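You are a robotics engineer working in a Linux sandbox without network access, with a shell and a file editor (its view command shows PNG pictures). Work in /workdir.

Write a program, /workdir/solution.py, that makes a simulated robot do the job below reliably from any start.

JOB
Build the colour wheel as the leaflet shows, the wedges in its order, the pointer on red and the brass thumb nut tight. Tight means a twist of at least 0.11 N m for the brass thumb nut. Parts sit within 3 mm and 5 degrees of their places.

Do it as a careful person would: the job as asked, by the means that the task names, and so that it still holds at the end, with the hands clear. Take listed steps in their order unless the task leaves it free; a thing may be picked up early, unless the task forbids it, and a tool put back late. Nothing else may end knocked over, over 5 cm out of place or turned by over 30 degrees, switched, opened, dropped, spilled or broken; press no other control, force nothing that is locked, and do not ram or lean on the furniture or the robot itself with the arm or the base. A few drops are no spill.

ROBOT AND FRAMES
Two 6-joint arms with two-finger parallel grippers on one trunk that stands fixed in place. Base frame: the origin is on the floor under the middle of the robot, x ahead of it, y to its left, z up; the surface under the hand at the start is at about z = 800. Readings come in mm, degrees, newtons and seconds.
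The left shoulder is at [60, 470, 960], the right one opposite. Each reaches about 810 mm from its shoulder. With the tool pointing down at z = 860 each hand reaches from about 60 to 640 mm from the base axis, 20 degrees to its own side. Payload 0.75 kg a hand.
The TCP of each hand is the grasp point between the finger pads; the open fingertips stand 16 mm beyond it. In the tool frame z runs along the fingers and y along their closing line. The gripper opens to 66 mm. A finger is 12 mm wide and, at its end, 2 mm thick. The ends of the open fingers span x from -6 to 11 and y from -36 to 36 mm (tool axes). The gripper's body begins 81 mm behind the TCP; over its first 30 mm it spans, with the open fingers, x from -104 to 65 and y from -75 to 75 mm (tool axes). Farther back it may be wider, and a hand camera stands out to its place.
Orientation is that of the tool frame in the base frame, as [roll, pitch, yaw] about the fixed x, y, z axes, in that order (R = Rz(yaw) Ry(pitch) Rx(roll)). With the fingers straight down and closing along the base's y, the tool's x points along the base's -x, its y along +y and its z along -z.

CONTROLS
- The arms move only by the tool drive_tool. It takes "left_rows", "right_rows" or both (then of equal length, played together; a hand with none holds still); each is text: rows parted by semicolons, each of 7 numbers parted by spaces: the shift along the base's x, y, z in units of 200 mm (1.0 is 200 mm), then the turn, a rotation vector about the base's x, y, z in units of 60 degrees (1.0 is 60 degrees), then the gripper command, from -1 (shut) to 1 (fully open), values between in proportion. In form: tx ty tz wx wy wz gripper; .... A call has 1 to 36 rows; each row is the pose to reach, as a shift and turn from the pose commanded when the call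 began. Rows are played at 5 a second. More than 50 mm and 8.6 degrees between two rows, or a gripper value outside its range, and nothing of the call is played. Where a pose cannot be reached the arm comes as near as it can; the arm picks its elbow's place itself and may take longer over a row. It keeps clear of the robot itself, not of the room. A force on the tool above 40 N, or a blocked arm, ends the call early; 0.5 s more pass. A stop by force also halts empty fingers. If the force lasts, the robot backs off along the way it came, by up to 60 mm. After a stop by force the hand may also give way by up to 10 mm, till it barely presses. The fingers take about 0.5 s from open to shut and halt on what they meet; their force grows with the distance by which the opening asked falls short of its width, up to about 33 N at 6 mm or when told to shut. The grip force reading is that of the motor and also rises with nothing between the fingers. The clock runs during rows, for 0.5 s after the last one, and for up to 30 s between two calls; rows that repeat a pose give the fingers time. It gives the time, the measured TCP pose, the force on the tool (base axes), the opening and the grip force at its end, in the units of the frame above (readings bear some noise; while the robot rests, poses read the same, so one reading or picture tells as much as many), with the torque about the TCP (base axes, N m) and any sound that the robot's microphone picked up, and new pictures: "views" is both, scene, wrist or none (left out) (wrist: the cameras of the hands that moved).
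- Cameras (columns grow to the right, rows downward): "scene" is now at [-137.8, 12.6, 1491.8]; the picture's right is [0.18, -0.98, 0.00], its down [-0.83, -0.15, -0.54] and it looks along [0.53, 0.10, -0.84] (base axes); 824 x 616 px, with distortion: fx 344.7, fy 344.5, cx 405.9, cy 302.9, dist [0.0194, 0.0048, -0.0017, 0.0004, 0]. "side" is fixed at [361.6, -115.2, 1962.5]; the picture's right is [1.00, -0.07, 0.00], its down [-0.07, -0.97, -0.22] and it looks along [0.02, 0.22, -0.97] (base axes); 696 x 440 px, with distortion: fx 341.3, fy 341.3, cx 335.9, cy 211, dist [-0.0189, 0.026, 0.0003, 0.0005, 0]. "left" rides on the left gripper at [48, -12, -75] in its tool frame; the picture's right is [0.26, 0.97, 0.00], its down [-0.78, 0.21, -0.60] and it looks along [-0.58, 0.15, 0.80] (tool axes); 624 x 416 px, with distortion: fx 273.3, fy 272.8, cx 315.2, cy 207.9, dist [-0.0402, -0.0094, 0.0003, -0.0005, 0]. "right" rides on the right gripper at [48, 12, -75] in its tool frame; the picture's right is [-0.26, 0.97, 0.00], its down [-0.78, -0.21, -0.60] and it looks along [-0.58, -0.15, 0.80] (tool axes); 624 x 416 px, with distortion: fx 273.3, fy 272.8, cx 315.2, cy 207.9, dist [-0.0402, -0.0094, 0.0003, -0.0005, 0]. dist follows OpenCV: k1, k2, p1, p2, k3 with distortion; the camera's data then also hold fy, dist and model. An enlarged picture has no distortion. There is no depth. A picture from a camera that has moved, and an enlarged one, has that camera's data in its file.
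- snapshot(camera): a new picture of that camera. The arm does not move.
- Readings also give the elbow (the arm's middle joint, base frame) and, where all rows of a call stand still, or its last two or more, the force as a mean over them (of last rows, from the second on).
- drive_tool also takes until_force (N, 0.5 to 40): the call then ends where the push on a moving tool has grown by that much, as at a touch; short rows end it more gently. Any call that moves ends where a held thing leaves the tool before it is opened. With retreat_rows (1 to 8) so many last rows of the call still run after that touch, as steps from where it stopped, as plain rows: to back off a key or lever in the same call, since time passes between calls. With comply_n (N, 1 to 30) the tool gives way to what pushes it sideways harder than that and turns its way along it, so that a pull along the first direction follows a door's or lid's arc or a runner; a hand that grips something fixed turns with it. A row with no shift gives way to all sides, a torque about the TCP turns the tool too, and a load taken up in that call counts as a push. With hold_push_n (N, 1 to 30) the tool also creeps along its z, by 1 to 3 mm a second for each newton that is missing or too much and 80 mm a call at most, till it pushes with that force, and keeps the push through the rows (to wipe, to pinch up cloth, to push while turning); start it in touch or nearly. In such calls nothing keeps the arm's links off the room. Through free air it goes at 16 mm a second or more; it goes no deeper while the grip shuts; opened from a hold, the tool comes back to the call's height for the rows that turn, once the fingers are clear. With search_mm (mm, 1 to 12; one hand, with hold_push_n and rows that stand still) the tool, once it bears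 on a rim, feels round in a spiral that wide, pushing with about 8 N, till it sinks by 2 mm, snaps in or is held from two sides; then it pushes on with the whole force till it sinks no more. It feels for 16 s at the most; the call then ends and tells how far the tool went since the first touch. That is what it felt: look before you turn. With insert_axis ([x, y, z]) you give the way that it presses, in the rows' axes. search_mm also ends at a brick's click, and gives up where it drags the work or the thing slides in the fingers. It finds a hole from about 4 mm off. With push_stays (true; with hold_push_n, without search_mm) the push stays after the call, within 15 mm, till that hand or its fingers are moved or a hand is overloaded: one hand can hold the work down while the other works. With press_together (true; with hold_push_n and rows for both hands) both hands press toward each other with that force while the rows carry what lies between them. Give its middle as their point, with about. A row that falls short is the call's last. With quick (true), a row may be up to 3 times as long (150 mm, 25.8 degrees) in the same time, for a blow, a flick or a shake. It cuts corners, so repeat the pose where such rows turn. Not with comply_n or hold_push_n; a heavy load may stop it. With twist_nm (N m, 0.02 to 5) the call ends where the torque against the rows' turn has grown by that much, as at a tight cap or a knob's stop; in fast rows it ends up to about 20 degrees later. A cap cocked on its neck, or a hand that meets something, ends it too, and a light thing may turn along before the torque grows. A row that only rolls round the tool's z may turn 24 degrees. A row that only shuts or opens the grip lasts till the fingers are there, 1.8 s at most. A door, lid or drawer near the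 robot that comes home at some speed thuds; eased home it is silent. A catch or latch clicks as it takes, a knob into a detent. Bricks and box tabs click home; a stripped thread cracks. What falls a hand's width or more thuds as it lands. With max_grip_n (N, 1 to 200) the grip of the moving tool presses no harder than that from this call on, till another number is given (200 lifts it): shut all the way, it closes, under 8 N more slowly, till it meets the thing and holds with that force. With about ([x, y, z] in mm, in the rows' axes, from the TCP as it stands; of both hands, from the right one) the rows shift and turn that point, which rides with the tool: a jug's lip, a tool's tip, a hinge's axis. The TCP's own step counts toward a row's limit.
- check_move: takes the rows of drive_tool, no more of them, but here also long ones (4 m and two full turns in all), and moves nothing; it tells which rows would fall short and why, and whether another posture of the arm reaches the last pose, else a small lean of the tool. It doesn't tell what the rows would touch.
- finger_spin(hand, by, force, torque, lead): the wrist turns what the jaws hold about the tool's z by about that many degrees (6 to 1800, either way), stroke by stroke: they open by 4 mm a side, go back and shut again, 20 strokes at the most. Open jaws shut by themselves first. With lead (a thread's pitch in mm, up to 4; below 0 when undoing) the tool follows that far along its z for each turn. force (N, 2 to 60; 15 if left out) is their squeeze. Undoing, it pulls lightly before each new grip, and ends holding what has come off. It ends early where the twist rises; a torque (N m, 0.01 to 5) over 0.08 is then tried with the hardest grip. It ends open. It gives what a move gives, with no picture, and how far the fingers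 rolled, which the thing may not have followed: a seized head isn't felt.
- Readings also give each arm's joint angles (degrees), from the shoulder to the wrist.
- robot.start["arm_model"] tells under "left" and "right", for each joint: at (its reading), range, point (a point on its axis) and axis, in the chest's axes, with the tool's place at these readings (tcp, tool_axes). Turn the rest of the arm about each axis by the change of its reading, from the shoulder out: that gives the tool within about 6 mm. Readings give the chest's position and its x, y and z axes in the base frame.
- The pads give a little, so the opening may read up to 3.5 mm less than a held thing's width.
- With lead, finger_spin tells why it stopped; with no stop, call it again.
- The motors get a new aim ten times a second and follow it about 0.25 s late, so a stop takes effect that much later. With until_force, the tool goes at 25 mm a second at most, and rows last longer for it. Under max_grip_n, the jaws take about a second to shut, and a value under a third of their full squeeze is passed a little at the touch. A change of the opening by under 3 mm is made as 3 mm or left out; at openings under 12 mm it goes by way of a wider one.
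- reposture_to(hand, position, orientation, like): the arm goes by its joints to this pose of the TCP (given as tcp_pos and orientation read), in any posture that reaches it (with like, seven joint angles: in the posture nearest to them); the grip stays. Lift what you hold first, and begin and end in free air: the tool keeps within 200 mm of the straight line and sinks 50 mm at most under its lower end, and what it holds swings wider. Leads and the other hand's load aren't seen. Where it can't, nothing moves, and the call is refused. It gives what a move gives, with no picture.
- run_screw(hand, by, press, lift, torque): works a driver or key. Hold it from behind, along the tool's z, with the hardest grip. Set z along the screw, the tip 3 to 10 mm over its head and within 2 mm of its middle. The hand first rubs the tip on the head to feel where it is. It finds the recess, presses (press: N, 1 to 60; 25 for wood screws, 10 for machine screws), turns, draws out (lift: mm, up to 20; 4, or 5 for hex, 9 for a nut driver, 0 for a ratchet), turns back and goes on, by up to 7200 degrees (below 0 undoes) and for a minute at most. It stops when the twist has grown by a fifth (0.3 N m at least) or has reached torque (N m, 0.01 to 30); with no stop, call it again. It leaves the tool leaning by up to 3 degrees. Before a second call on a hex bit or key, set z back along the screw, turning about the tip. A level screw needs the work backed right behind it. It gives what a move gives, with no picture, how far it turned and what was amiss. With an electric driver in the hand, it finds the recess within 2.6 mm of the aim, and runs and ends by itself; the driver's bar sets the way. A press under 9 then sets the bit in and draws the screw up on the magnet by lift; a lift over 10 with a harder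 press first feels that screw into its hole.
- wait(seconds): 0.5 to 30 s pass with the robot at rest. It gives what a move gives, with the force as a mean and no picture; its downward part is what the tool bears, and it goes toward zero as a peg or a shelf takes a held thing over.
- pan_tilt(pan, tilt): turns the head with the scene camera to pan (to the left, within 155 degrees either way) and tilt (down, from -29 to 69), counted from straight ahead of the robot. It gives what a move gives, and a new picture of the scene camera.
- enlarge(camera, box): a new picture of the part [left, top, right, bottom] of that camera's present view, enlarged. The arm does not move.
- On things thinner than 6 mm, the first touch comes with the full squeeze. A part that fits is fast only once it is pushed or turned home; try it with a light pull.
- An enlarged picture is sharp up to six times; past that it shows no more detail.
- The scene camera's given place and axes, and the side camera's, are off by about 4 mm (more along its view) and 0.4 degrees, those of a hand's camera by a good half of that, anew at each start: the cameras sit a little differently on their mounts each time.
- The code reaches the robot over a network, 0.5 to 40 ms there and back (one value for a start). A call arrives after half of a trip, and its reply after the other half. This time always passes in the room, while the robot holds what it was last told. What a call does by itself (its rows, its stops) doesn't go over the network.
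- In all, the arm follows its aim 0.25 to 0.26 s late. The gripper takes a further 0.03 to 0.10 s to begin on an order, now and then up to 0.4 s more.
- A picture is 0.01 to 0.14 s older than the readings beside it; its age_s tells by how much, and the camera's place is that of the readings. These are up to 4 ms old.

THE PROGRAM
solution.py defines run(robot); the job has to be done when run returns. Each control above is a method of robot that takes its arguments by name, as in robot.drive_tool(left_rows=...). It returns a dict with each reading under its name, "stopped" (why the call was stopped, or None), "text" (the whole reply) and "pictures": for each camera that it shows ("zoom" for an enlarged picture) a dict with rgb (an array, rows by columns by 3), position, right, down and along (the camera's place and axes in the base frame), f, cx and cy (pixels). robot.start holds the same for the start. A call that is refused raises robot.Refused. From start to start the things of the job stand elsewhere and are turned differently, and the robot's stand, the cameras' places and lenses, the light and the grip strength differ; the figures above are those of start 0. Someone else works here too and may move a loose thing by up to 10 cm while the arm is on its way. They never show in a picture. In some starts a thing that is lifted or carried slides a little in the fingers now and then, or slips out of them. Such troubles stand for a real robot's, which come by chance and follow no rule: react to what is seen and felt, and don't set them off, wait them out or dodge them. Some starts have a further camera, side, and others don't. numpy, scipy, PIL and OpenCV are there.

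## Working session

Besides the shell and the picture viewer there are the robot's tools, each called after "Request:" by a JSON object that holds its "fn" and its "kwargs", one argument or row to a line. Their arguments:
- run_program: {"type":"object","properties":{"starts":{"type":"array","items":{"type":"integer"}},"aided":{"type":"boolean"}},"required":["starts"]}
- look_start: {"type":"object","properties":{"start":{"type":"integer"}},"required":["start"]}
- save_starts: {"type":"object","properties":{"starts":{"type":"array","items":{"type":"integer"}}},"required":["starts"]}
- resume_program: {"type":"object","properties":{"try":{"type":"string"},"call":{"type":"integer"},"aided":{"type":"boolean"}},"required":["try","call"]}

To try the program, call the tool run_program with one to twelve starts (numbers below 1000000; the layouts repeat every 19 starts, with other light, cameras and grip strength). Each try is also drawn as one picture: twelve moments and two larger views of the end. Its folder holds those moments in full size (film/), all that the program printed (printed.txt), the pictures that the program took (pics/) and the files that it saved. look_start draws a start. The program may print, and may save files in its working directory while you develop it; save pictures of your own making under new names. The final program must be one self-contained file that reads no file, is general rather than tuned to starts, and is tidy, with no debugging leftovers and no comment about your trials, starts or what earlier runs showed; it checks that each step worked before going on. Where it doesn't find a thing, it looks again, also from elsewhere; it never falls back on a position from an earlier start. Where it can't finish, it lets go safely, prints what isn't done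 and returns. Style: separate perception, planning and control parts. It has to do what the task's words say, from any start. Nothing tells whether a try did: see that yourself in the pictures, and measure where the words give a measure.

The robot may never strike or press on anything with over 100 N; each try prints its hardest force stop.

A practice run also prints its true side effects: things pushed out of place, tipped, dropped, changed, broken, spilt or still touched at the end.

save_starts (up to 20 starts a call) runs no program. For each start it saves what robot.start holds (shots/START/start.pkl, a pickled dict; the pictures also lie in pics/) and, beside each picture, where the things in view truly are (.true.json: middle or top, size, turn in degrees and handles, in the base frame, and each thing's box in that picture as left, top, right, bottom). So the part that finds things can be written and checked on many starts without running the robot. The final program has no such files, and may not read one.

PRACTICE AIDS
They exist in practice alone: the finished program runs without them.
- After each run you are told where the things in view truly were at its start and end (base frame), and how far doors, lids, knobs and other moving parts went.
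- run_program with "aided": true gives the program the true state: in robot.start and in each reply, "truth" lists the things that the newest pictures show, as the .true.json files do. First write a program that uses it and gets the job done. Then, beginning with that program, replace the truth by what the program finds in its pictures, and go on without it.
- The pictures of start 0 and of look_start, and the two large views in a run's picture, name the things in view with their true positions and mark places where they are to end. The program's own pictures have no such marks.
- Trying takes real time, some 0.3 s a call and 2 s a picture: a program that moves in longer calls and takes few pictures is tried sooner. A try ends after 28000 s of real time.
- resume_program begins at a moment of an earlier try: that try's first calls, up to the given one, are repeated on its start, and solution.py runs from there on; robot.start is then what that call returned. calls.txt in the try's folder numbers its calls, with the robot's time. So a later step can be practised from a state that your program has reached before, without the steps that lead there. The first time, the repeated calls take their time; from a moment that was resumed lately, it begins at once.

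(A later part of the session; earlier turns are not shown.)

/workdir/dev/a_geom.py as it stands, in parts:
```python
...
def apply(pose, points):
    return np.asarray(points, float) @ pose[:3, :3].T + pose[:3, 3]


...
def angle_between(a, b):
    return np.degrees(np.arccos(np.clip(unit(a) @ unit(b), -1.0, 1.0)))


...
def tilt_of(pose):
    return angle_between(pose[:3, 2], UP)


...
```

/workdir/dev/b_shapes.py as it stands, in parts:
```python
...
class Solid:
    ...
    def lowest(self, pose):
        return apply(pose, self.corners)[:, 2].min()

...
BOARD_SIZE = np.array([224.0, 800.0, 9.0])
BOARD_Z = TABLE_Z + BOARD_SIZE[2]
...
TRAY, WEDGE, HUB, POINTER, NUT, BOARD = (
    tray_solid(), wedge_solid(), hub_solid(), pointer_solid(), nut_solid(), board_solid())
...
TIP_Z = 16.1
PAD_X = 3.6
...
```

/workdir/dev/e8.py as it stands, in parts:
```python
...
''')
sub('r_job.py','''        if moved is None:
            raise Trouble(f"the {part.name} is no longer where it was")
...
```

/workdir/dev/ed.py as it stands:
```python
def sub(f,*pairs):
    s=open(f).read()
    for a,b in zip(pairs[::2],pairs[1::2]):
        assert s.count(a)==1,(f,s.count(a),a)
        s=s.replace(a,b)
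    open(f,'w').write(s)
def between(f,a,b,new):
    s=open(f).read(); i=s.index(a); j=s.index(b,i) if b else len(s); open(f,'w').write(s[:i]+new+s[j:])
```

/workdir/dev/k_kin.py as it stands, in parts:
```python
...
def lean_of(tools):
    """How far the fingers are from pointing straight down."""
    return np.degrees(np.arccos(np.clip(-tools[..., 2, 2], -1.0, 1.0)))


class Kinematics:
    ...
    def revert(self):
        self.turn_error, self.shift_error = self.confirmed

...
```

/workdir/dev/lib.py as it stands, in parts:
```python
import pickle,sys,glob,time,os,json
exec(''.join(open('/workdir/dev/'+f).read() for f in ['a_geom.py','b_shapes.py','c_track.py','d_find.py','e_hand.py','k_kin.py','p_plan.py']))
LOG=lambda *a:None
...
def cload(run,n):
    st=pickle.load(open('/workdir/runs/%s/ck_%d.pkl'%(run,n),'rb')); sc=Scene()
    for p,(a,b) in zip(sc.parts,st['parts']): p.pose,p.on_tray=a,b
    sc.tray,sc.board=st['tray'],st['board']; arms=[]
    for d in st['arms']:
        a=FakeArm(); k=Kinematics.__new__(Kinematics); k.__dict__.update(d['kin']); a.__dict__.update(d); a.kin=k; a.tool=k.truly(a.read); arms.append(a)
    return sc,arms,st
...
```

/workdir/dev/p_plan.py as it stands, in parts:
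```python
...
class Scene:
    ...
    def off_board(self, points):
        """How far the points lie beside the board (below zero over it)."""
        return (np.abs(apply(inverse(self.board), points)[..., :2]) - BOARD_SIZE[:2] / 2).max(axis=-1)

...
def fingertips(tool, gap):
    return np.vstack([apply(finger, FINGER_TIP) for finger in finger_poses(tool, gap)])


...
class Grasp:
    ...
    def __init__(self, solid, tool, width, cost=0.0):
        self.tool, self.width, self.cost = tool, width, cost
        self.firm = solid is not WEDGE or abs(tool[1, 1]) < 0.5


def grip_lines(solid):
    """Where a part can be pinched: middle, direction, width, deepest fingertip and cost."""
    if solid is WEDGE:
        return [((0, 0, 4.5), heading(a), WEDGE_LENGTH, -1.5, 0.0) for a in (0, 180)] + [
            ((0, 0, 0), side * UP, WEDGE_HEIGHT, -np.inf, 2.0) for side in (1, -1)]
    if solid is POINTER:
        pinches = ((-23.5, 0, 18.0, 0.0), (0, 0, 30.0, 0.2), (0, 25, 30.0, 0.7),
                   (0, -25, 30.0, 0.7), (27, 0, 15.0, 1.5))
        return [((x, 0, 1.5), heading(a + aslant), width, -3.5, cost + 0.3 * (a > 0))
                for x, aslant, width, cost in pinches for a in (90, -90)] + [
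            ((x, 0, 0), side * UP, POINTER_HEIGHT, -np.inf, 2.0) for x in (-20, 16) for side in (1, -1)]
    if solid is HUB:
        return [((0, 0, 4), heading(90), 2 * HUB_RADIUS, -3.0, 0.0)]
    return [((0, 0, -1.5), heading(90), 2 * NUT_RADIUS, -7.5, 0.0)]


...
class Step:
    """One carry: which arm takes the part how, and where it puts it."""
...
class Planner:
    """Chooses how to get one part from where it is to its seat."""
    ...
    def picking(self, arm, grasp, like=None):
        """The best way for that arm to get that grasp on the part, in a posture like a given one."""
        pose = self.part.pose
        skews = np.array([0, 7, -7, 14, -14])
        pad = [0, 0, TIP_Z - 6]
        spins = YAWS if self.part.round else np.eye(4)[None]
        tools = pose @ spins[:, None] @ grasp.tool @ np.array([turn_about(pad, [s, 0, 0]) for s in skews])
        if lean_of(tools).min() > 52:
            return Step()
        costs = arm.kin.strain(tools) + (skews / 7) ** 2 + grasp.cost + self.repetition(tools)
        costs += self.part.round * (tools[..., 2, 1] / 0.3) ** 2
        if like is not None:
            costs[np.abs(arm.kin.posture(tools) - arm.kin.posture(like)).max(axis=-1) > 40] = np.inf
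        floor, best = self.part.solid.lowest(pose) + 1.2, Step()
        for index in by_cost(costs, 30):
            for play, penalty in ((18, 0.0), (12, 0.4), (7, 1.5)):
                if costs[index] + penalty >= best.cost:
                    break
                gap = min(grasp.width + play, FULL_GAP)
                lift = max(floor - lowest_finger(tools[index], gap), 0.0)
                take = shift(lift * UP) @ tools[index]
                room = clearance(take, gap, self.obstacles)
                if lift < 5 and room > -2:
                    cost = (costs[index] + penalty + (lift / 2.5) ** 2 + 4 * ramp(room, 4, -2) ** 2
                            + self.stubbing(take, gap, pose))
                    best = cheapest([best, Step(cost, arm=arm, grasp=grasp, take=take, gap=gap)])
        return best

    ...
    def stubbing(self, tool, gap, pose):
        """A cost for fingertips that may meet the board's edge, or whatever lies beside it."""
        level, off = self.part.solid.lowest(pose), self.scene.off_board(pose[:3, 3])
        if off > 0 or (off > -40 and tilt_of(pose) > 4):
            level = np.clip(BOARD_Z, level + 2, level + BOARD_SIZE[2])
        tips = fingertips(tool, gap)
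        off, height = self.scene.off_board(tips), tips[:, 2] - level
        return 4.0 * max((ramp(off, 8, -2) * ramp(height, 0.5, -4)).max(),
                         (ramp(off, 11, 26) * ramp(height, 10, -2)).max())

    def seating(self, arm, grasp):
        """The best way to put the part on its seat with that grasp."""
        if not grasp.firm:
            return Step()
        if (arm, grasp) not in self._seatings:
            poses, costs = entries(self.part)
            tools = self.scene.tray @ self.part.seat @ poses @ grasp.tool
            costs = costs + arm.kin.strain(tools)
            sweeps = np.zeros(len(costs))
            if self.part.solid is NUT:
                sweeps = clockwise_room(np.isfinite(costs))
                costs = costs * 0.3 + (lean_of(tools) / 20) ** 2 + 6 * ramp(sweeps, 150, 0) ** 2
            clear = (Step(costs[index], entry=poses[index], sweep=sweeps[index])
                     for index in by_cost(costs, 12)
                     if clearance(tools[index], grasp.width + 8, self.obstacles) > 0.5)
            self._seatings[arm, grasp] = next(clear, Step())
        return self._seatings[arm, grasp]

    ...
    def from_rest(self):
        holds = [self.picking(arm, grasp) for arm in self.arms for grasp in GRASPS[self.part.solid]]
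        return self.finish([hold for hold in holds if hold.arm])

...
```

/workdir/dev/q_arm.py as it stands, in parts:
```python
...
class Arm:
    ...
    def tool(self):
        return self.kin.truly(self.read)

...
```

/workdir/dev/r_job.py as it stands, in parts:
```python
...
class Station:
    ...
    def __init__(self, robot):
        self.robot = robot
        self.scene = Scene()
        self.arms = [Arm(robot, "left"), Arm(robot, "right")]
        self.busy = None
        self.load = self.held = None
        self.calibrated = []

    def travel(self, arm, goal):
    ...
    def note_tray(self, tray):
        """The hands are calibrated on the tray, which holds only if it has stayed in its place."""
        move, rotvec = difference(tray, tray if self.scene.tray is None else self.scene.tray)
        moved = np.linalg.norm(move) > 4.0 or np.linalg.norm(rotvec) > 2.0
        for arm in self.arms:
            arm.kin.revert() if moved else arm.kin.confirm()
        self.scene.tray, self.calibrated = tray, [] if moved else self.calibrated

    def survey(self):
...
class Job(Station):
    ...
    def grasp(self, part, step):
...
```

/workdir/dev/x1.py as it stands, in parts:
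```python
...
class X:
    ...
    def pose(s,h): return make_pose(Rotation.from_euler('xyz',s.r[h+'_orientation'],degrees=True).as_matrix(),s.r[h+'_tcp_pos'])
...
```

```bash
cd /workdir/dev; python3 - <<'E'
from ed import *
sub('p_plan.py','''        self.firm = solid is not WEDGE or abs(tool[1, 1]) < 0.5
''','''        self.firm = solid is not WEDGE or abs(tool[1, 1]) < 0.5
        self.by_tip = solid is POINTER and apply(tool, [PAD_X, 0, TIP_Z - 6])[0] > 38
''',
'''(0, -25, 30.0, 0.7), (27, 0, 15.0, 1.5))''','''(0, -25, 30.0, 0.7), (27, 0, 14.0, 1.5), (46, 0, 8.5, 2.5))''',
'''        skews = np.array([0, 7, -7, 14, -14])
''','''        notches = np.array([0, 1, -1, 2, -2])
        skews = notches * (16 if grasp.by_tip else 7)
''','(skews / 7) ** 2','notches ** 2',
'''        if not grasp.firm:
            return Step()''','''        if not grasp.firm or grasp.by_tip:
            return Step()''',
'''        level, off = self.part.solid.lowest(pose), self.scene.off_board(pose[:3, 3])
        if off > 0 or (off > -40 and tilt_of(pose) > 4):
            level = np.clip(BOARD_Z, level + 2, level + BOARD_SIZE[2])
        tips = fingertips(tool, gap)
        off, height = self.scene.off_board(tips), tips[:, 2] - level
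''','''        level, overhang = self.part.solid.lowest(pose), self.scene.off_board(pose[:3, 3])
        if overhang > 0 or (overhang > -40 and tilt_of(pose) > 4):
            level = np.clip(BOARD_Z, level + 2, level + BOARD_SIZE[2])
        tips = fingertips(tool, gap)
        off, height = self.scene.off_board(tips), tips[:, 2] - level
        if -20 < overhang < 3 and 12 < tilt_of(pose) < 45:
            off += 3 - overhang  # A part tips over the edge only if its middle lies beyond it.
''')
sub('r_job.py','''                break
        arm.kin.revert()
        self.calibrated = []''','''                break
        self.calibrated = []''')
E
cat > t40.py <<'E'
from lib import *
for n in (343,353,404,548):
    sc,arms,st=cload('028_start80',n); p=sc.parts[-2]
    for k in range(3):
        s=Planner(sc,arms,p).from_rest(); off=np.array([634,-329,811])-apply(p.pose,[16,0,0]); tips=fingertips(s.take,s.gap)+off
        print(n,'%.1f'%s.cost,s.arm.name,'w',s.grasp.width,'gap',s.gap,'lean %.0f'%lean_of(s.take),'skew %.0f'%angle_between(s.take[:3,1],(p.pose@s.grasp.tool)[:3,1]),*[t[t[:,2].argmin()].round(0) for t in (tips[:4],tips[4:])],'spot',s.spot is not None and (s.spot[:3,3],round(tilt_of(s.spot))))
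        p.takes.append(s.take)
E
python3 t40.py
```

```text
343 7.8 right w 8.5 gap 26.5 lean 25 skew 16 [ 616. -356.  812.] [ 642. -365.  807.] spot (array([ 431.94, -356.48,  822.63]), 15)
343 8.4 right w 30.0 gap 42.0 lean 23 skew 7 [ 620. -301.  812.] [ 652. -329.  801.] spot (array([ 512.  , -296.58,  822.79]), 15)
343 9.9 right w 8.5 gap 26.5 lean 11 skew 32 [ 617. -353.  808.] [ 644. -356.  811.] spot (array([ 431.96, -336.48,  814.  ]), 0)
353 7.6 right w 8.5 gap 26.5 lean 21 skew 16 [ 615. -355.  814.] [ 641. -365.  809.] spot (array([ 431.94, -356.48,  822.63]), 15)
353 9.6 right w 30.0 gap 42.0 lean 28 skew 0 [ 621. -300.  812.] [ 651. -328.  798.] spot (array([ 431.94, -356.48,  822.79]), 15)
353 10.1 right w 8.5 gap 26.5 lean 10 skew 32 [ 616. -351.  810.] [ 643. -357.  812.] spot (array([ 471.98, -316.53,  814.  ]), 0)
404 7.3 right w 8.5 gap 26.5 lean 18 skew 16 [ 616. -356.  813.] [ 642. -365.  809.] spot (array([ 431.79, -336.56,  822.63]), 15)
404 9.6 right w 30.0 gap 42.0 lean 25 skew 0 [ 620. -301.  812.] [ 652. -328.  799.] spot (array([ 471.79, -336.55,  822.79]), 15)
404 10.3 right w 8.5 gap 26.5 lean 15 skew 32 [ 616. -353.  808.] [ 644. -356.  813.] spot (array([ 511.79, -396.55,  814.  ]), 0)
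548 11.0 right w 8.5 gap 20.5 lean 5 skew 32 [ 624. -363.  808.] [ 646. -364.  809.] spot (array([ 451.93, -397.74,  814.  ]), 0)
548 11.1 right w 30.0 gap 48.0 lean 29 skew 7 [ 613. -302.  815.] [ 654. -326.  800.] spot (array([ 511.81, -357.56,  822.79]), 15)
548 12.1 right w 8.5 gap 20.5 lean 41 skew 16 [ 625. -357.  811.] [ 646. -361.  805.] spot (array([ 431.93, -397.8 ,  822.63]), 15)
```

```bash
cd /workdir/dev && ls -la && cat build.sh && wc -l *.py | tail -50
```

```text
total 544
drwxr-xr-x 3 agent agent  4096 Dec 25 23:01 .
drwxr-xr-x 9 agent agent  4096 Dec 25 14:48 ..
-rw-r--r-- 1 agent agent  2790 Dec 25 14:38 a_geom.py
-rw-r--r-- 1 agent agent  9842 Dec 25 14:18 armdata.pkl
-rw-r--r-- 1 agent agent    84 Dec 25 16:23 b19.sh
-rw-r--r-- 1 agent agent 12284 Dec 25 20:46 b_shapes.py
-rwxr-xr-x 1 agent agent   201 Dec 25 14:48 build.sh
-rw-r--r-- 1 agent agent 13725 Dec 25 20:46 c_track.py
-rw-r--r-- 1 agent agent   543 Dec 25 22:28 chk.py
-rw-r--r-- 1 agent agent  7585 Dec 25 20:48 d_find.py
-rw-r--r-- 1 agent agent  7407 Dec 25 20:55 dbg.py
-rw-r--r-- 1 agent agent  1753 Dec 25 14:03 e1.py
-rw-r--r-- 1 agent agent   992 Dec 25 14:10 e2.py
-rw-r--r-- 1 agent agent  1840 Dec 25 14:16 e3.py
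-rw-r--r-- 1 agent agent  1038 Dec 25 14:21 e4.py
-rw-r--r-- 1 agent agent 10156 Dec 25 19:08 e5.py
-rw-r--r-- 1 agent agent  2430 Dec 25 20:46 e6.py
-rw-r--r-- 1 agent agent   522 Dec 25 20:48 e7.py
-rw-r--r-- 1 agent agent  1486 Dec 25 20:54 e8.py
-rw-r--r-- 1 agent agent   901 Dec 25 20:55 e9.py
-rw-r--r-- 1 agent agent  1741 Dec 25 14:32 e_hand.py
-rw-r--r-- 1 agent agent  5341 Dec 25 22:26 e_hand2.py
-rw-r--r-- 1 agent agent   308 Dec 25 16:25 ed.py
-rw-r--r-- 1 agent agent  5699 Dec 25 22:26 k_kin.py
-rw-r--r-- 1 agent agent  3362 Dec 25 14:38 k_kin_old.py
-rw-r--r-- 1 agent agent  2593 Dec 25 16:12 lib.py
-rw-r--r-- 1 agent agent  1328 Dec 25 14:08 meas.py
-rw-r--r-- 1 agent agent   574 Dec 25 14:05 mont.py
-rw-r--r-- 1 agent agent  7606 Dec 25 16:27 o0.pkl
-rw-r--r-- 1 agent agent  7606 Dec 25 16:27 o1.pkl
drwxr-xr-x 7 agent agent  4096 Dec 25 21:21 old
-rw-r--r-- 1 agent agent 19254 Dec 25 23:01 p_plan.py
-rw-r--r-- 1 agent agent  9391 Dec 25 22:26 q_arm.py
-rw-r--r-- 1 agent agent  2104 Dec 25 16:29 r0.txt
-rw-r--r-- 1 agent agent  1854 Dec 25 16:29 r1.txt
-rw-r--r-- 1 agent agent 31445 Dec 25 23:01 r_job.py
-rw-r--r-- 1 agent agent 29681 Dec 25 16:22 ref0.pkl
-rw-r--r-- 1 agent agent 29681 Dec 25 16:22 ref1.pkl
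-rw-r--r-- 1 agent agent   883 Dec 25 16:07 s1.py
-rw-r--r-- 1 agent agent   907 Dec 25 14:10 t1.py
-rw-r--r-- 1 agent agent  2156 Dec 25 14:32 t10.py
-rw-r--r-- 1 agent agent  1183 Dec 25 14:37 t11.py
-rw-r--r-- 1 agent agent  1337 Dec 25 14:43 t12.py
-rw-r--r-- 1 agent agent  1865 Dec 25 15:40 t13.py
-rw-r--r-- 1 agent agent   669 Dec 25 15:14 t14.py
-rw-r--r-- 1 agent agent   479 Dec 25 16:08 t15.py
-rw-r--r-- 1 agent agent   734 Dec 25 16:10 t16.py
-rw-r--r-- 1 agent agent  1032 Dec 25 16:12 t17.py
-rw-r--r-- 1 agent agent  1429 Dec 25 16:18 t18.py
-rw-r--r-- 1 agent agent   571 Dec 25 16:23 t19.py
-rw-r--r-- 1 agent agent  3773 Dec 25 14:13 t2.py
-rw-r--r-- 1 agent agent   477 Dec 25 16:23 t20.py
-rw-r--r-- 1 agent agent  1071 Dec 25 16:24 t21.py
-rw-r--r-- 1 agent agent   726 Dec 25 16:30 t22.py
-rw-r--r-- 1 agent agent  1113 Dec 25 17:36 t23.py
-rw-r--r-- 1 agent agent   441 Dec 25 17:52 t24.py
-rw-r--r-- 1 agent agent   230 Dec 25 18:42 t25.py
-rw-r--r-- 1 agent agent   713 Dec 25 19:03 t26.py
-rw-r--r-- 1 agent agent   458 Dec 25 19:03 t27.py
-rw-r--r-- 1 agent agent   333 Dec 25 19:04 t28.py
-rw-r--r-- 1 agent agent   511 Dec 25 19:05 t29.py
-rw-r--r-- 1 agent agent  1342 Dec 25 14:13 t3.py
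-rw-r--r-- 1 agent agent   624 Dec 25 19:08 t30.py
-rw-r--r-- 1 agent agent   580 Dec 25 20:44 t31.py
-rw-r--r-- 1 agent agent   568 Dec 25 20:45 t32.py
-rw-r--r-- 1 agent agent   755 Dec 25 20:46 t33.py
-rw-r--r-- 1 agent agent  1347 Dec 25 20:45 t34.py
-rw-r--r-- 1 agent agent  1631 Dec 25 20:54 t35.py
-rw-r--r-- 1 agent agent   781 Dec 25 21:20 t36.py
-rw-r--r-- 1 agent agent   850 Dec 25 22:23 t37.py
-rw-r--r-- 1 agent agent  1198 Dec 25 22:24 t38.py
-rw-r--r-- 1 agent agent   715 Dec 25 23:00 t39.py
-rw-r--r-- 1 agent agent   998 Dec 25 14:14 t4.py
-rw-r--r-- 1 agent agent   579 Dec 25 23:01 t40.py
-rw-r--r-- 1 agent agent  2547 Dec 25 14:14 t5.py
-rw-r--r-- 1 agent agent  1798 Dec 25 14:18 t6.py
-rw-r--r-- 1 agent agent  1465 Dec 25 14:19 t7.py
-rw-r--r-- 1 agent agent  1207 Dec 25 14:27 t8.py
-rw-r--r-- 1 agent agent   679 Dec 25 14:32 t9.py
-rw-r--r-- 1 agent agent  2948 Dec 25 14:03 x0.py
-rw-r--r-- 1 agent agent  3726 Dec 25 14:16 x1.py
-rw-r--r-- 1 agent agent   892 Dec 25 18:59 x10.py
-rw-r--r-- 1 agent agent   437 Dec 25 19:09 x11.py
-rw-r--r-- 1 agent agent  1173 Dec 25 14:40 x2.py
-rw-r--r-- 1 agent agent   203 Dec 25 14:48 x3.py
-rw-r--r-- 1 agent agent  2338 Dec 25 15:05 x4.py
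-rw-r--r-- 1 agent agent  2622 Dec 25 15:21 x5.py
-rw-r--r-- 1 agent agent  1101 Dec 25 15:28 x6.py
-rw-r--r-- 1 agent agent   601 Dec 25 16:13 x7.py
-rw-r--r-- 1 agent agent   560 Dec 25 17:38 x8.py
-rw-r--r-- 1 agent agent  1187 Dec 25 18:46 x9.py
-rw-r--r-- 1 agent agent   684 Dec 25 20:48 xx.py
-rw-r--r-- 1 agent agent   288 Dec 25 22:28 y0.py
-rw-r--r-- 1 agent agent   189 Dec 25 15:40 z_run.py
#!/bin/bash
cd /workdir/dev; cat a_geom.py b_shapes.py c_track.py d_find.py e_hand.py e_hand2.py k_kin.py p_plan.py q_arm.py r_job.py dbg.py "$@" > ../solution.py; python3 -m py_compile ../solution.py
     7 t15.py
    10 t16.py
    14 t17.py
    22 t18.py
     9 t19.py
    54 t2.py
     6 t20.py
    16 t21.py
    11 t22.py
    19 t23.py
     6 t24.py
     4 t25.py
    12 t26.py
     7 t27.py
     5 t28.py
     9 t29.py
    17 t3.py
    16 t30.py
    11 t31.py
     9 t32.py
    12 t33.py
    21 t34.py
    26 t35.py
    14 t36.py
    16 t37.py
    22 t38.py
     6 t39.py
    15 t4.py
     7 t40.py
    37 t5.py
    22 t6.py
    22 t7.py
    15 t8.py
    10 t9.py
    47 x0.py
    63 x1.py
    23 x10.py
     9 x11.py
    20 x2.py
     6 x3.py
    35 x4.py
    44 x5.py
    15 x6.py
    10 x7.py
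    12 x8.py
    27 x9.py
    10 xx.py
     6 y0.py
     6 z_run.py
  3977 total
```

```bash
cd /workdir/dev && cat r_job.py
```

```text
# =============================================================================
# Control: going to look
# =============================================================================

class Station:
    """The robot at the bench: moves one arm at a time, and keeps the scene up to date."""

    def __init__(self, robot):
        self.robot = robot
        self.scene = Scene()
        self.arms = [Arm(robot, "left"), Arm(robot, "right")]
        self.busy = None
        self.load = self.held = None
        self.calibrated = []

    def travel(self, arm, goal):
        if self.busy is not arm:
            self.park()
        self.busy = arm
        points = [apply(finger, FINGER.corners) for finger in finger_poses(np.eye(4), arm.gap)]
        points.append(BODY.corners)
        if self.load:
            points.append(apply(self.held, self.load.solid.corners))
        obstacles = [] if self.scene.tray is None else self.scene.obstacles(but=self.load)
        goal = arm.kin.within_reach(goal, 9.0)
        arm.follow(route(arm.kin, arm.tool, goal, np.vstack(points), obstacles), 30.0)

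    def park(self):
        """Take the working arm out of the way of the head and the other arm."""
        if self.busy:
            self.travel(self.busy, shift(260, 520 * self.busy.side, 1090) @ DOWN)
        if not self.load:
            self.busy = None

    def nearest_arm(self, point):
        return min(self.arms, key=lambda arm: np.linalg.norm(arm.kin.shoulder - point))

    def look_from_above(self, arm, point, height):
        toward = bearing(point - arm.kin.shoulder)
        self.travel(arm, shift(point - height / 2 * heading(toward) + height * UP) @ turn_z(toward) @ DOWN)
        return arm.look()

    # --- with the head ------------------------------------------------------

    def look_ahead(self, pan=0):
        self.park()
        return View(self.robot.pan_tilt(pan=pan, tilt=50)["pictures"]["scene"])

    def zoom(self, head, middle, half_size):
        corners = [middle + np.multiply(half_size, signs) for signs in itertools.product((-1, 1), repeat=3)]
        return View(self.robot.enlarge(camera="scene", box=head.box(corners))["pictures"]["zoom"])

    def tray_guesses(self, head):
        if self.scene.tray is not None:
            yield self.scene.tray
        yield detect_tray(head)
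        if self.scene.tray is not None:
            view = self.zoom(head, self.scene.tray[:3, 3], (220, 220, 0))
            yield fit_flat(view, self.scene.wheel(), self.scene.tray, 120, range(-40, 41, 5)).pose

    def find_tray(self):
        """Find the tray with the head; gives the whole view, a close one and the tray's pose in it."""
        wheel = self.scene.wheel()
        for pan in (0, 20, -20):
            head, best = self.look_ahead(pan), (None, Fit(None))
            for guess in self.tray_guesses(head):
                view = self.zoom(head, guess[:3, 3] + 15 * UP, (115, 115, 15))
                fit = fit_flat(view, wheel, guess, 20, range(-15, 16, 3))
                fit = fit_flat(view, wheel, turned_by_colours(view, self.scene, fit.pose), 4, (0,))
                LOG("wheel", self, view, fit)
                best = max(best, (view, fit), key=lambda found: found[1].support)
                if fit.support > 0.66:
                    break
            view, fit = best
            if fit.support > 0.5:
                self.note_tray(flattened(fit.pose, BOARD_Z + PLATE))
                return head, view, fit.pose
        raise Trouble("the base is not to be seen")

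    def note_tray(self, tray):
        """The hands are calibrated on the tray, which holds only if it has stayed in its place."""
        move, rotvec = difference(tray, tray if self.scene.tray is None else self.scene.tray)
        moved = np.linalg.norm(move) > 4.0 or np.linalg.norm(rotvec) > 2.0
        for arm in self.arms:
            arm.kin.revert() if moved else arm.kin.confirm()
        self.scene.tray, self.calibrated = tray, [] if moved else self.calibrated

    def survey(self):
        """Find the tray and the board with the head; gives the head's view."""
        scene = self.scene
        head = self.find_tray()[0]
        guess = scene.board
        if guess is None:
            guess = scene.board = shift(*scene.tray[:2, 3], BOARD_Z - BOARD_SIZE[2] / 2)
        view = self.zoom(head, guess[:3, 3], (190, 490, 0))
        board = Model([(None, BOARD, np.eye(4))], [(TRAY, scene.tray)])
        fit = fit_flat(view, board, guess, 105, (-2, 0, 2))
        LOG("say", "board", fit.pose[:3, 3], yaw_of(fit.pose), fit.support)
        if fit.support > 0.45:
            scene.board = flattened(fit.pose, guess[2, 3])
        return head

    def survey_parts(self, head):
        """Find the loose parts with the head, unless they still show where they were seen before."""
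        scene = self.scene
        views = [self.zoom(head, apply(scene.board, [20, 270 * side, 0]), (160, 210, 0)) for side in (1, -1)]
        for part in scene.parts:
            if part.on_tray is None and part is not self.load:
                merit, fit = max((detect(view, part, scene) for view in views), key=lambda found: found[0])
                LOG("survey", part, merit, fit)
                if merit > 0.55 and (part.pose is None or merit > 0.15 + max(
                        best_fit(view, part, [part.pose], 12, [9, 9, 5, 4, 4, 4])[0] for view in views)):
                    part.pose = fit.pose

    # --- with a hand --------------------------------------------------------

    def find_camera(self, arm):
        """Find how the hand's camera sits, from its view of the fingers against the bare bench."""
        best = 0.0
        for x, y in ((-40, 540), (0, 470), (-40, 600)):
            self.travel(arm, shift(self.scene.board[0, 3] + x, y * arm.side, 900) @ DOWN)
            mount, score = find_mount([arm.look()], arm.given_mount, arm.gap)
            LOG("say", "mount", score, (mount - arm.given_mount)[:3, 3])
            if score > best:
                arm.mount, best = mount, score
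            if score > 0.42:
                return

    def calibrate(self, arm):
        """Find where the hand truly is, from a view of the whole tray."""
        if arm not in self.calibrated:
            self.see_tray(arm, self.look_from_above(arm, self.scene.tray[:3, 3], 120), windows=(25,))
            self.calibrated.append(arm)

    def see_tray(self, arm, view, covers=(), windows=(8, 20)):
        covers = list(covers) + ([(self.load.solid, arm.tool @ self.held)] if self.load else [])
        for window in windows:
            fit = track_tray(view, self.scene, covers, window)
            LOG("tray", self, arm, view, fit, covers)
            if fit.support > 0.48 and fit.count >= 25:
                arm.kin.calibrate(arm.read, self.scene.tray @ inverse(fit.pose) @ arm.tool)
                if arm.kin.is_plausible():
                    return arm.place(view)
                break
        self.calibrated = []
        raise Trouble("the base is not where it was")

    def keep_up_with_tray(self, arm):
        """Where the hand has not moved, what has changed in its picture is the tray's place."""
        view = arm.look()
        fit = follow_tray(view, self.scene)
        LOG("tray", self, arm, view, fit, [])
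        if fit.support < 0.42:
            raise Trouble("the base is not where it was")
        self.scene.tray = flattened(fit.pose, self.scene.tray[2, 3])

    def see_part(self, arm, part, window):
        """Look at a loose part; gives how it differs from what was believed, or None."""
        view = arm.look(part.pose[:3, 3] if part.solid is NUT else None, window + 18)
        covers = [(TRAY, self.scene.tray)] * self.scene.over_tray(part)
        merit, fit = track_part(view, part, part.pose, window, covers)
        LOG("part", arm, view, part, merit, fit)
        if merit < 0.5:
            return None
        moved = same_way_round(part, fit.pose, part.pose) @ inverse(part.pose)
        part.pose = moved @ part.pose
        return moved

    def see_neighbours(self, arm, part, offset):
        """Look at the loose parts around one; those out of sight are taken to be off as it was."""
        near = [other for other in self.scene.parts if other is not part and other.on_tray is None
                and other.pose is not None and np.linalg.norm((other.pose - part.pose)[:3, 3]) < 115]
        view = arm.look() if near else None
        for other in near:
            merit, fit = track_part(view, other, shift(offset) @ other.pose, 14.0)
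            LOG("say", "  neighbour", other.name, round(merit, 2), (fit.pose - other.pose)[:3, 3], offset)
            other.pose = fit.pose if merit > 0.62 else shift(offset) @ other.pose

    def see_load(self, arm, view=None, search=False):
        if view is None or self.load.solid is NUT:
            view = arm.look((arm.tool @ self.held)[:3, 3] if self.load.solid is NUT else None, 24)
        merit, fit = track_held(view, self.load, arm.tool, self.held, search)
        LOG("held", self, arm, view, merit, fit)
        if merit > 0.35:
            self.held = fit.pose
        return merit > 0.35

    def lookouts(self, near):
        """Pictures in which a missing part may show: from nearby, from the head, from all over."""
        if self.busy and np.linalg.norm(self.busy.tool[:2, 3] - near[:2]) < 150:
            yield self.busy.look()
            yield self.look_from_above(self.busy, near, 140)
        middles = [apply(self.scene.board, [30, y, 10]) for y in (-520, -260, 0, 260, 520)]
        middles.sort(key=lambda middle: np.linalg.norm(middle - near))
        head = self.look_ahead()
        for middle in middles:
            yield self.zoom(head, middle, (190, 180, 0))
        for middle in middles:
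            for aside in (-65, 65):
                yield self.look_from_above(self.nearest_arm(middle), middle + [0, aside, 0], 150)

    def sightings(self, part):
        """Poses at which a part may be, the likeliest first."""
        near = (self.scene.board if part.pose is None else part.pose)[:3, 3]
        if part.pose is not None:
            yield part.pose
        for view in self.lookouts(near):
            merit, fit = detect(view, part, self.scene)
            if merit < 0.72:
                merit, fit = max((merit, fit), detect(view, part, self.scene, thorough=True),
                                 key=lambda found: found[0])
            LOG("sighting", view, part, merit, fit)
            if merit > 0.55:
                yield fit.pose


# =============================================================================
# Control: the job
# =============================================================================

MOST_STEPS = 110
MOST_PICKS = 12
MOST_STROKES = 18
POINTER_PLAY = 2.8
ENGAGED = 8.0
RUNNING_GRIP = 16
STROKE = 310.0
WANTED_TWIST, LEAST_TWIST = 0.26, 0.21


class Job(Station):
    """Builds the wheel step by step, choosing each step from what has been seen."""

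    def __init__(self, robot):
        super().__init__(robot)
        self.hub, self.pointer, self.nut = self.scene.parts[-3:]
        self.picks = {part.name: 0 for part in self.scene.parts}
        self.ready = self.inspected = self.tight = self.troubled = False
        self.home = None

    def next_step(self):
        missing = [part for part in self.scene.parts if part.on_tray is None]
        if self.troubled:
            return self.recover
        if not self.ready:
            return self.get_ready
        if self.load:
            return self.place
        if self.pointer_askew():
            return self.align_pointer
        if missing and (missing[0] is not self.hub or self.inspected):
            if missing[0] is self.hub and self.home is None:
                return self.draw_near
            return lambda: self.pick(missing[0])
        if not missing and not self.tight:
            return self.tighten
        return None if self.inspected else self.inspect

    def build(self):
        for _ in range(MOST_STEPS):
            step = self.next_step()
            if step is None or max(self.picks.values()) > MOST_PICKS:
                return
            LOG("step", self, step)
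            try:
                step()
            except (Trouble, self.robot.Refused) as trouble:
                print(f"Trying again: {trouble}")
                LOG("trouble", trouble)
                self.troubled = True

    def undone(self):
        jobs = [f"put on the {part.name}" for part in self.scene.parts if part.on_tray is None]
        jobs += ["turn the pointer to red"] * self.pointer_askew()
        jobs += ["tighten the nut"] * (not self.tight)
        return jobs or ["check the wheel"] * (not self.inspected)

    def pointer_askew(self):
        place = self.pointer.on_tray
        return place is not None and bool(abs(yaw_of(place)) > POINTER_PLAY)

    def get_ready(self):
        for arm in self.arms:
            arm.regain_aim()
            self.busy = arm
            self.park()
        self.survey()
        for arm in self.arms:
            self.find_camera(arm)
            self.calibrate(arm)
        self.survey_parts(self.survey())
        self.ready = len(self.calibrated) == len(self.arms)

    def inspect(self):
        """Check with the head that everything on the tray is in its place."""
        _, view, tray = self.find_tray()
        self.inspected = True
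        for part in self.scene.parts:
            covered = part is self.hub and self.pointer.on_tray is not None
            if part.on_tray is not None and not covered:
                place = seen_on_tray(view, self.scene, part, tray)
                self.note_place(part, self.second_look(part) if place is None else place)
                self.inspected &= part.on_tray is not None

    def second_look(self, part):
        """Look from close above before taking a part to be out of its place."""
        arm = self.nearest_arm(self.scene.pose_of(part)[:3, 3])
        self.calibrate(arm)
        view = self.look_from_above(arm, self.scene.pose_of(part)[:3, 3], 90)
        self.see_tray(arm, view)
        return seen_on_tray(view, self.scene, part, self.scene.tray, 2.7)

    def note_place(self, part, place):
        if place is None:
            print(f"The {part.name} does not sit in its place.")
            part.pose = self.scene.pose_of(part)
        part.on_tray = place

    # --- when something has gone wrong --------------------------------------

    def get_clear(self):
        """Lift the working hand off whatever it touches, with its load if it still has that."""
        arm = self.busy
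        if self.load and arm.gap < 3.0:
            self.load.pose, self.load = arm.tool @ self.held, None
            print("A part has slipped from the fingers.")
        if not self.load and arm.grip < 0 and arm.gap > 3.0:
            arm.set_gap(arm.gap + 10)
        arm.rise(35)
        if not arm.aim_known:
            arm.regain_aim()
        if not self.load:
            arm.set_gap(FULL_GAP)
< truncated lines 334-372 >
            step = Planner(self.scene, self.arms, part).from_rest()
            LOG("plan", part, step)
            if step.arm is None:
                return None
            if self.scene.over_tray(part):
                self.calibrate(step.arm)
            self.travel(step.arm, step.take @ shift(0, 0, -55))
            if self.scene.over_tray(part):
                self.see_tray(step.arm, step.arm.look(), [(part.solid, part.pose)])
            before = part.pose[:3, 3]
            if self.see_part(step.arm, part, 22.0) is None:
                return None
            self.see_neighbours(step.arm, part, part.pose[:3, 3] - before)
            again = Planner(self.scene, self.arms, part).picking(step.arm, step.grasp, like=step.take)
            if again.cost < step.cost + 1.5:
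                break
        return again if again.arm else None

    def pick(self, part):
        self.picks[part.name] += 1
        for part.pose in self.sightings(part):
            step = self.close_in(part)
            if step:
                part.takes.append(step.take)
                return self.grasp(part, step)
        self.picks[part.name] += MOST_PICKS // 3
        raise Trouble(f"the {part.name} is not to be found within reach")

    def grasp(self, part, step):
        arm = step.arm
        arm.line(arm.kin.within_reach(step.take @ shift(0, 0, -24), 9.0))
        moved = self.see_part(arm, part, 6.0)
        if moved is None or np.linalg.norm(rotvec_of(moved)) > 20:
            raise Trouble(f"the {part.name} is no longer where it was")
        take = shift(apply(moved, step.take[:3, 3]) - step.take[:3, 3]) @ step.take
        if step.gap < FULL_GAP - 3:
            arm.set_gap(step.gap)
        arm.line(take, 5.0, free=False)
        if (take - arm.tool)[:3, 3] @ take[:3, 2] < 5.0:
            arm.settle(take, 1.2, 2)
        else:
            arm.bear(0.0)
        LOG("at", arm, take)
        arm.shut(200 if step.grasp.firm else 12)
        LOG("shut", arm, step.grasp.width)
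        if not step.grasp.firm: LOG("pic", arm, "slant")
        if abs(arm.gap - step.grasp.width + 1.5) > (5 if step.grasp.firm else 14):
            arm.set_gap(step.gap)
            raise Trouble(f"the fingers missed the {part.name}")
        self.load, self.held = part, inverse(step.grasp.tool)
        on_post = np.linalg.norm((part.pose - self.scene.tray)[:2, 3]) < 10
        arm.rise(max(25, self.scene.tray[2, 3] + POST_TOP + 8 - part.solid.lowest(part.pose)) if on_post else 25)
        if not self.see_load(arm, search=True):
            raise Trouble(f"the {part.name} is not in the fingers as it should be")
        part.takes.clear()

    # --- placing ------------------------------------------------------------

    def place(self):
        arm, part = self.busy, self.load
        step = Planner(self.scene, self.arms, part).from_hand(arm, Grasp(part.solid, inverse(self.held), arm.gap))
        LOG("plan", part, step)
        if step.arm is None:
            return self.shed()
        if step.spot is not None:
            return self.set_down(arm, step.spot)
        self.calibrate(arm)
        self.inspected = False
        {WEDGE: self.insert_wedge, NUT: self.start_nut}.get(part.solid, self.stack)(arm, step)

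    def let_go(self, arm, play, height):
        arm.set_gap(arm.gap + play)
        self.load.pose, self.load = arm.tool @ self.held, None
        self.withdraw(arm, height)

    def withdraw(self, arm, height):
        arm.rise(height)
        arm.set_gap(FULL_GAP)

    def set_down(self, arm, spot):
        part, tool = self.load, spot @ inverse(self.held)
        self.travel(arm, shift(24 * UP) @ tool)
        arm.line(shift(-1.0 * UP) @ tool, 5.0, free=False)
        self.let_go(arm, 14, 35)
        part.pose, part.set_downs = levelled(spot), part.set_downs + 1
        part.pose[2, 3] += BOARD_Z - part.solid.lowest(part.pose)

    def tool_for(self, entry):
        """Where the tool is when its load is at that pose relative to its seat."""
        return self.scene.tray @ self.load.seat @ entry @ inverse(self.held)

    def line_up(self, arm, entry, tolerance):
        """Look at the tray and the load, and bring the load to that pose relative to its seat."""
        view, before = arm.look(), self.held
        if not self.see_load(arm, view) or np.linalg.norm(difference(self.held, before)[1]) > 12:
            raise Trouble(f"the {self.load.name} has slid in the fingers")
        self.see_tray(arm, view)
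        goal = self.tool_for(entry)
        if arm.kin.spare_reach(goal) < 3:
            raise Trouble(f"the {self.load.name} is not held so that it reaches its place")
        arm.line(goal, 4.0)
        arm.settle(goal, tolerance)
        LOG("at", arm, goal)

    def press_to(self, arm, entry, speed=3.0):
        """Move the load in touch with the tray; gives how far off it stays, in its seat's axes."""
        goal = self.tool_for(entry)
        arm.line(goal, speed, free=False)
        LOG("at", arm, goal)
        return ((arm.tool - goal) @ self.held)[:3, 3] @ (self.scene.tray @ self.load.seat)[:3, :3]

    def insert_wedge(self, arm, step):
        """Narrow end down into the wide part of the pocket, slide inward, then lay it flat."""
        part, tilt = self.load, tilt_of(step.entry)
        play = entry_play(tilt)
        self.travel(arm, self.tool_for(wedge_entry(tilt, play, 32)))
        self.line_up(arm, wedge_entry(tilt, play, 10), 1.2)
        self.line_up(arm, wedge_entry(tilt, play, 8.5), 1.0)
        flattest = next((angle for angle in np.arange(0.0, tilt)
                         if arm.kin.spare_reach(self.tool_for(wedge_entry(angle))) > 8), tilt)
        for inward in (1.5, 3.5):
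            floor = self.press_to(arm, wedge_entry(tilt, play, -0.5))[2] - 0.5
            self.press_to(arm, wedge_entry(tilt, -inward, floor + 0.8), 2.0)
            outward, _, high = self.press_to(arm, wedge_entry(flattest, -inward, -1.0))
            if outward - inward < 1.5 and high < 7.0:
                self.let_go(arm, 9, 35)
                return self.check_seat(arm, part)
            self.press_to(arm, wedge_entry(tilt, play, 6.0))
        raise Trouble(f"the {part.name} wedge did not go into its pocket")

    def lower_over_post(self, arm, entry, ledges):
        """Lower the load past ledges of the post, feeling round where it catches on one."""
        bottom = self.load.solid.lowest(self.load.seat)
        top = POST_TOP - bottom
        self.travel(arm, self.tool_for(shift(0, 0, top + 18) @ entry))
        self.line_up(arm, shift(0, 0, top + 4.5) @ entry, 1.1)
        self.line_up(arm, shift(0, 0, top + 3.5) @ entry, 0.7)
        for ledge in ledges:
            below = shift(0, 0, ledge - ENGAGED - bottom)
            offsets = [np.zeros(3)] + [radius * heading(a) for radius in (1.3, 2.4) for a in range(0, 360, 60)]
            give = np.zeros(3)
            for offset in offsets:
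                give = self.press_to(arm, shift(offset - give * [0.8, 0.8, 0]) @ below @ entry)
                if give[2] < 5.5:
                    break
            else:
                raise Trouble(f"the {self.load.name} caught on the post")

    def stack(self, arm, step):
        """Lower the part on the post; where it binds, let it slide the rest of the way."""
        part = self.load
        self.lower_over_post(arm, step.entry, (POST_TOP, POST_SHOULDER))
        rest = POST_SHOULDER - ENGAGED - part.solid.lowest(part.seat)
        for height in np.linspace(rest, 0, int(rest / 10) + 2)[1:]:
            if self.press_to(arm, shift(0, 0, height) @ step.entry)[2] > 5.0:
                break
        self.let_go(arm, 9, POST_TOP - part.seat[2, 3] + 20)
        self.check_seat(arm, part)

    def check_seat(self, arm, part):
        """Look with the hand whether the part sits right; in doubt, inspect the whole wheel."""
        part.on_tray = part.seat if part.on_tray is None else part.on_tray
        view = arm.look()
        self.see_tray(arm, view)
        place = seen_on_tray(view, self.scene, part, self.scene.tray, 2.3)
        if place is None:
            self.inspect()
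        else:
            part.on_tray = place

    def align_pointer(self):
        """Turn the pointer toward red by shutting the fingers around its tip."""
        if self.tight:
            arm = self.go_to_nut()
            self.loosen(arm)
            self.withdraw(arm, 30)
        self.inspected = False
        yaw = yaw_of(self.pointer.on_tray)
        wanted = turn_z(yaw - np.clip(yaw, -24, 24)) @ self.pointer.seat
        step = Planner(self.scene, self.arms, self.pointer).nudging(self.scene.tray @ wanted)
        if step.arm is None:
            raise Trouble("the pointer's tip is out of reach")
        arm = step.arm
        self.calibrate(arm)
        self.travel(arm, step.take @ shift(0, 0, -36))
        self.see_tray(arm, arm.look())
        arm.line(step.take, 4.0)
        arm.settle(step.take, 0.7, weights=(1, 1, 1, 0.4, 0.4, 0.4))
        arm.shut(10)
        arm.set_gap(26)
        self.withdraw(arm, 40)
        self.pointer.on_tray = wanted
        self.check_seat(arm, self.pointer)

    # --- moving the wheel ---------------------------------------------------

    def draw_near(self):
        """Bring the post within upright reach of an arm, if it stands too far off for that."""
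        self.home = self.scene.tray
        arm = self.nearest_arm(self.home[:3, 3])
        goal = berth(self.scene, arm.kin)
        if np.linalg.norm((goal - self.home)[:3, 3]) > 12:
            self.slide_wheel(arm, WEDGE_HEIGHT + 7.0, goal)

    def slide_wheel(self, arm, height, goal):
        """Take the wheel by what is on its axis at that height, and slide it to the goal."""
        self.inspected = False
        start, end = apply(self.scene.tray, height * UP), apply(goal, height * UP)
        upright = max((upright_over(arm.kin, point, 0) for point in (start, end)), key=lean_of)
        take = make_pose(upright[:3, :3], start) @ shift(-PAD_X, 0, -TIP_Z)
        self.calibrate(arm)
        self.travel(arm, shift(40 * UP) @ take)
        arm.set_gap(42)
        self.see_tray(arm, arm.look())
        arm.line(take, 5.0)
        arm.settle(take, 1.2, 2)
        LOG("at", arm, take)
        arm.shut()
        self.scene.tray = shift(end - start) @ self.scene.tray
        arm.line(shift(end - start - 1.0 * UP) @ take, 4.0, free=False)
        LOG("at", arm, shift(end - start) @ take)
        arm.set_gap(42)
        self.withdraw(arm, 40)

    # --- the nut ------------------------------------------------------------

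    def start_nut(self, arm, step):
        """Set the nut on the post and give it its first part of a turn."""
        self.lower_over_post(arm, step.entry, (POST_TOP,))
        down = shift(0, 0, THREAD_LENGTH - 2.0) @ step.entry
        turning = [self.tool_for(down @ turn_z(-angle)) for angle in np.arange(0, step.sweep + 1, 7.5)]
        self.load, self.nut.on_tray = None, shift(0, 0, THREAD_LENGTH) @ self.nut.seat
        arm.follow(turning, 30.0, free=False)
        self.release_nut(arm)

    def nut_height(self):
        return self.nut.on_tray[2, 3] - self.nut.seat[2, 3]

    def nut_grasp(self, arm, wrist, pad_x):
        middle = self.scene.pose_of(self.nut)[:3, 3]
        depth = 2.6 + 2.4 * ramp(self.nut_height(), 2.5, 8.0)
        return upright_over(arm.kin, middle, wrist) @ shift(-pad_x, 0, depth - TIP_Z)

    def go_to_nut(self):
        """Bring the arm that can be the more upright there over the nut; gives that arm."""
        arm = min(self.arms, key=lambda arm: lean_of(self.nut_grasp(arm, 0, 0)) - 3 * (arm is self.busy))
        self.calibrate(arm)
        self.travel(arm, shift(26 * UP) @ self.nut_grasp(arm, -STROKE / 2, 0))
        arm.set_gap(38)
        self.see_tray(arm, arm.look())
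        return arm

    def grip_nut(self, arm, wrist, pad_x, force):
        """Take the nut on the post, at that roll of the wrist and with its axis through the nut."""
        arm.roll_to(wrist)
        self.keep_up_with_tray(arm)
        view = arm.look(self.scene.pose_of(self.nut)[:3, 3], 24)
        self.note_place(self.nut, seen_on_tray(view, self.scene, self.nut, self.scene.tray))
        if self.nut.on_tray is None:
            raise Trouble("the nut is not on the post")
        goal = self.nut_grasp(arm, wrist, pad_x)
        for _ in range(3):
            arm.line(shift(0.8 * UP) @ goal, 4.0)
            arm.settle(goal, 1.0, 4, weights=(1, 1, 0.9, 0.4, 0.4, 0.05))
            LOG("at", arm, goal)
            if abs((arm.tool - goal)[2, 3]) < 2.5:
                break
        arm.shut(force)
        if abs(arm.gap - 2 * NUT_RADIUS + 1) > 3:
            raise Trouble("the fingers missed the nut")

    def release_nut(self, arm):
        if arm.aim_known:
            arm.bear(-8.0)
        arm.set_gap(37)
        arm.rise(4.5)
        if not arm.aim_known:
            arm.rise(20)
            arm.regain_aim()

    def clear_of_pointer(self, arm):
        return lowest_finger(arm.tool, arm.gap) > self.pointer.solid.highest(self.scene.pose_of(self.pointer)) + 4.5

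    def tighten(self):
        """Run the nut down stroke by stroke, with a light grip so that the base stays put."""
        self.inspected = False
        arm, heights = self.go_to_nut(), []
        for _ in range(MOST_STROKES):
            self.grip_nut(arm, -STROKE / 2, 0.8, RUNNING_GRIP)
            arm.bear(-1.0 - 0.35 * lean_of(arm.tool))
            LOG("nut", arm, "start")
            if not self.clear_of_pointer(arm):
                self.release_nut(arm)
                continue
            resists = arm.wind(STROKE, 0.09)
            LOG("nut", arm, "end")
            self.release_nut(arm)
            heights.append(self.nut_height())
            stalls = len(heights) > 2 and heights[-3] - heights[-1] < 0.8
            if heights[-1] < 5.5 and (resists or stalls):
                self.tight = self.prove_tight(arm)
            elif resists and stalls:
                self.loosen(arm)
            if self.tight:
                break
        else:
            self.picks[self.nut.name] += MOST_PICKS // 3
            raise Trouble("the nut does not get tight")
        self.withdraw(arm, 30)
        if np.linalg.norm((self.scene.tray - self.home)[:3, 3]) > 40:
            self.slide_wheel(arm, self.nut.seat[2, 3] - 2.6, self.home)

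    def prove_tight(self, arm):
        """With the hardest grip, turn on in small steps until the wrist bears the wanted twist."""
        self.grip_nut(arm, -15, 2.5, 200)
        arm.bear(6.0)
        twist = 0.0
        for _ in range(14):
            arm.roll(2.5, 8)
            twist = max(twist, arm.twist())
            if twist > WANTED_TWIST:
                break
        self.release_nut(arm)
        return twist > LEAST_TWIST

    def loosen(self, arm):
        self.grip_nut(arm, 60, 1.5, 200)
        arm.bear(6.0 * self.tight)
        self.tight = False
        arm.roll(-120, 10)
        self.release_nut(arm)
```

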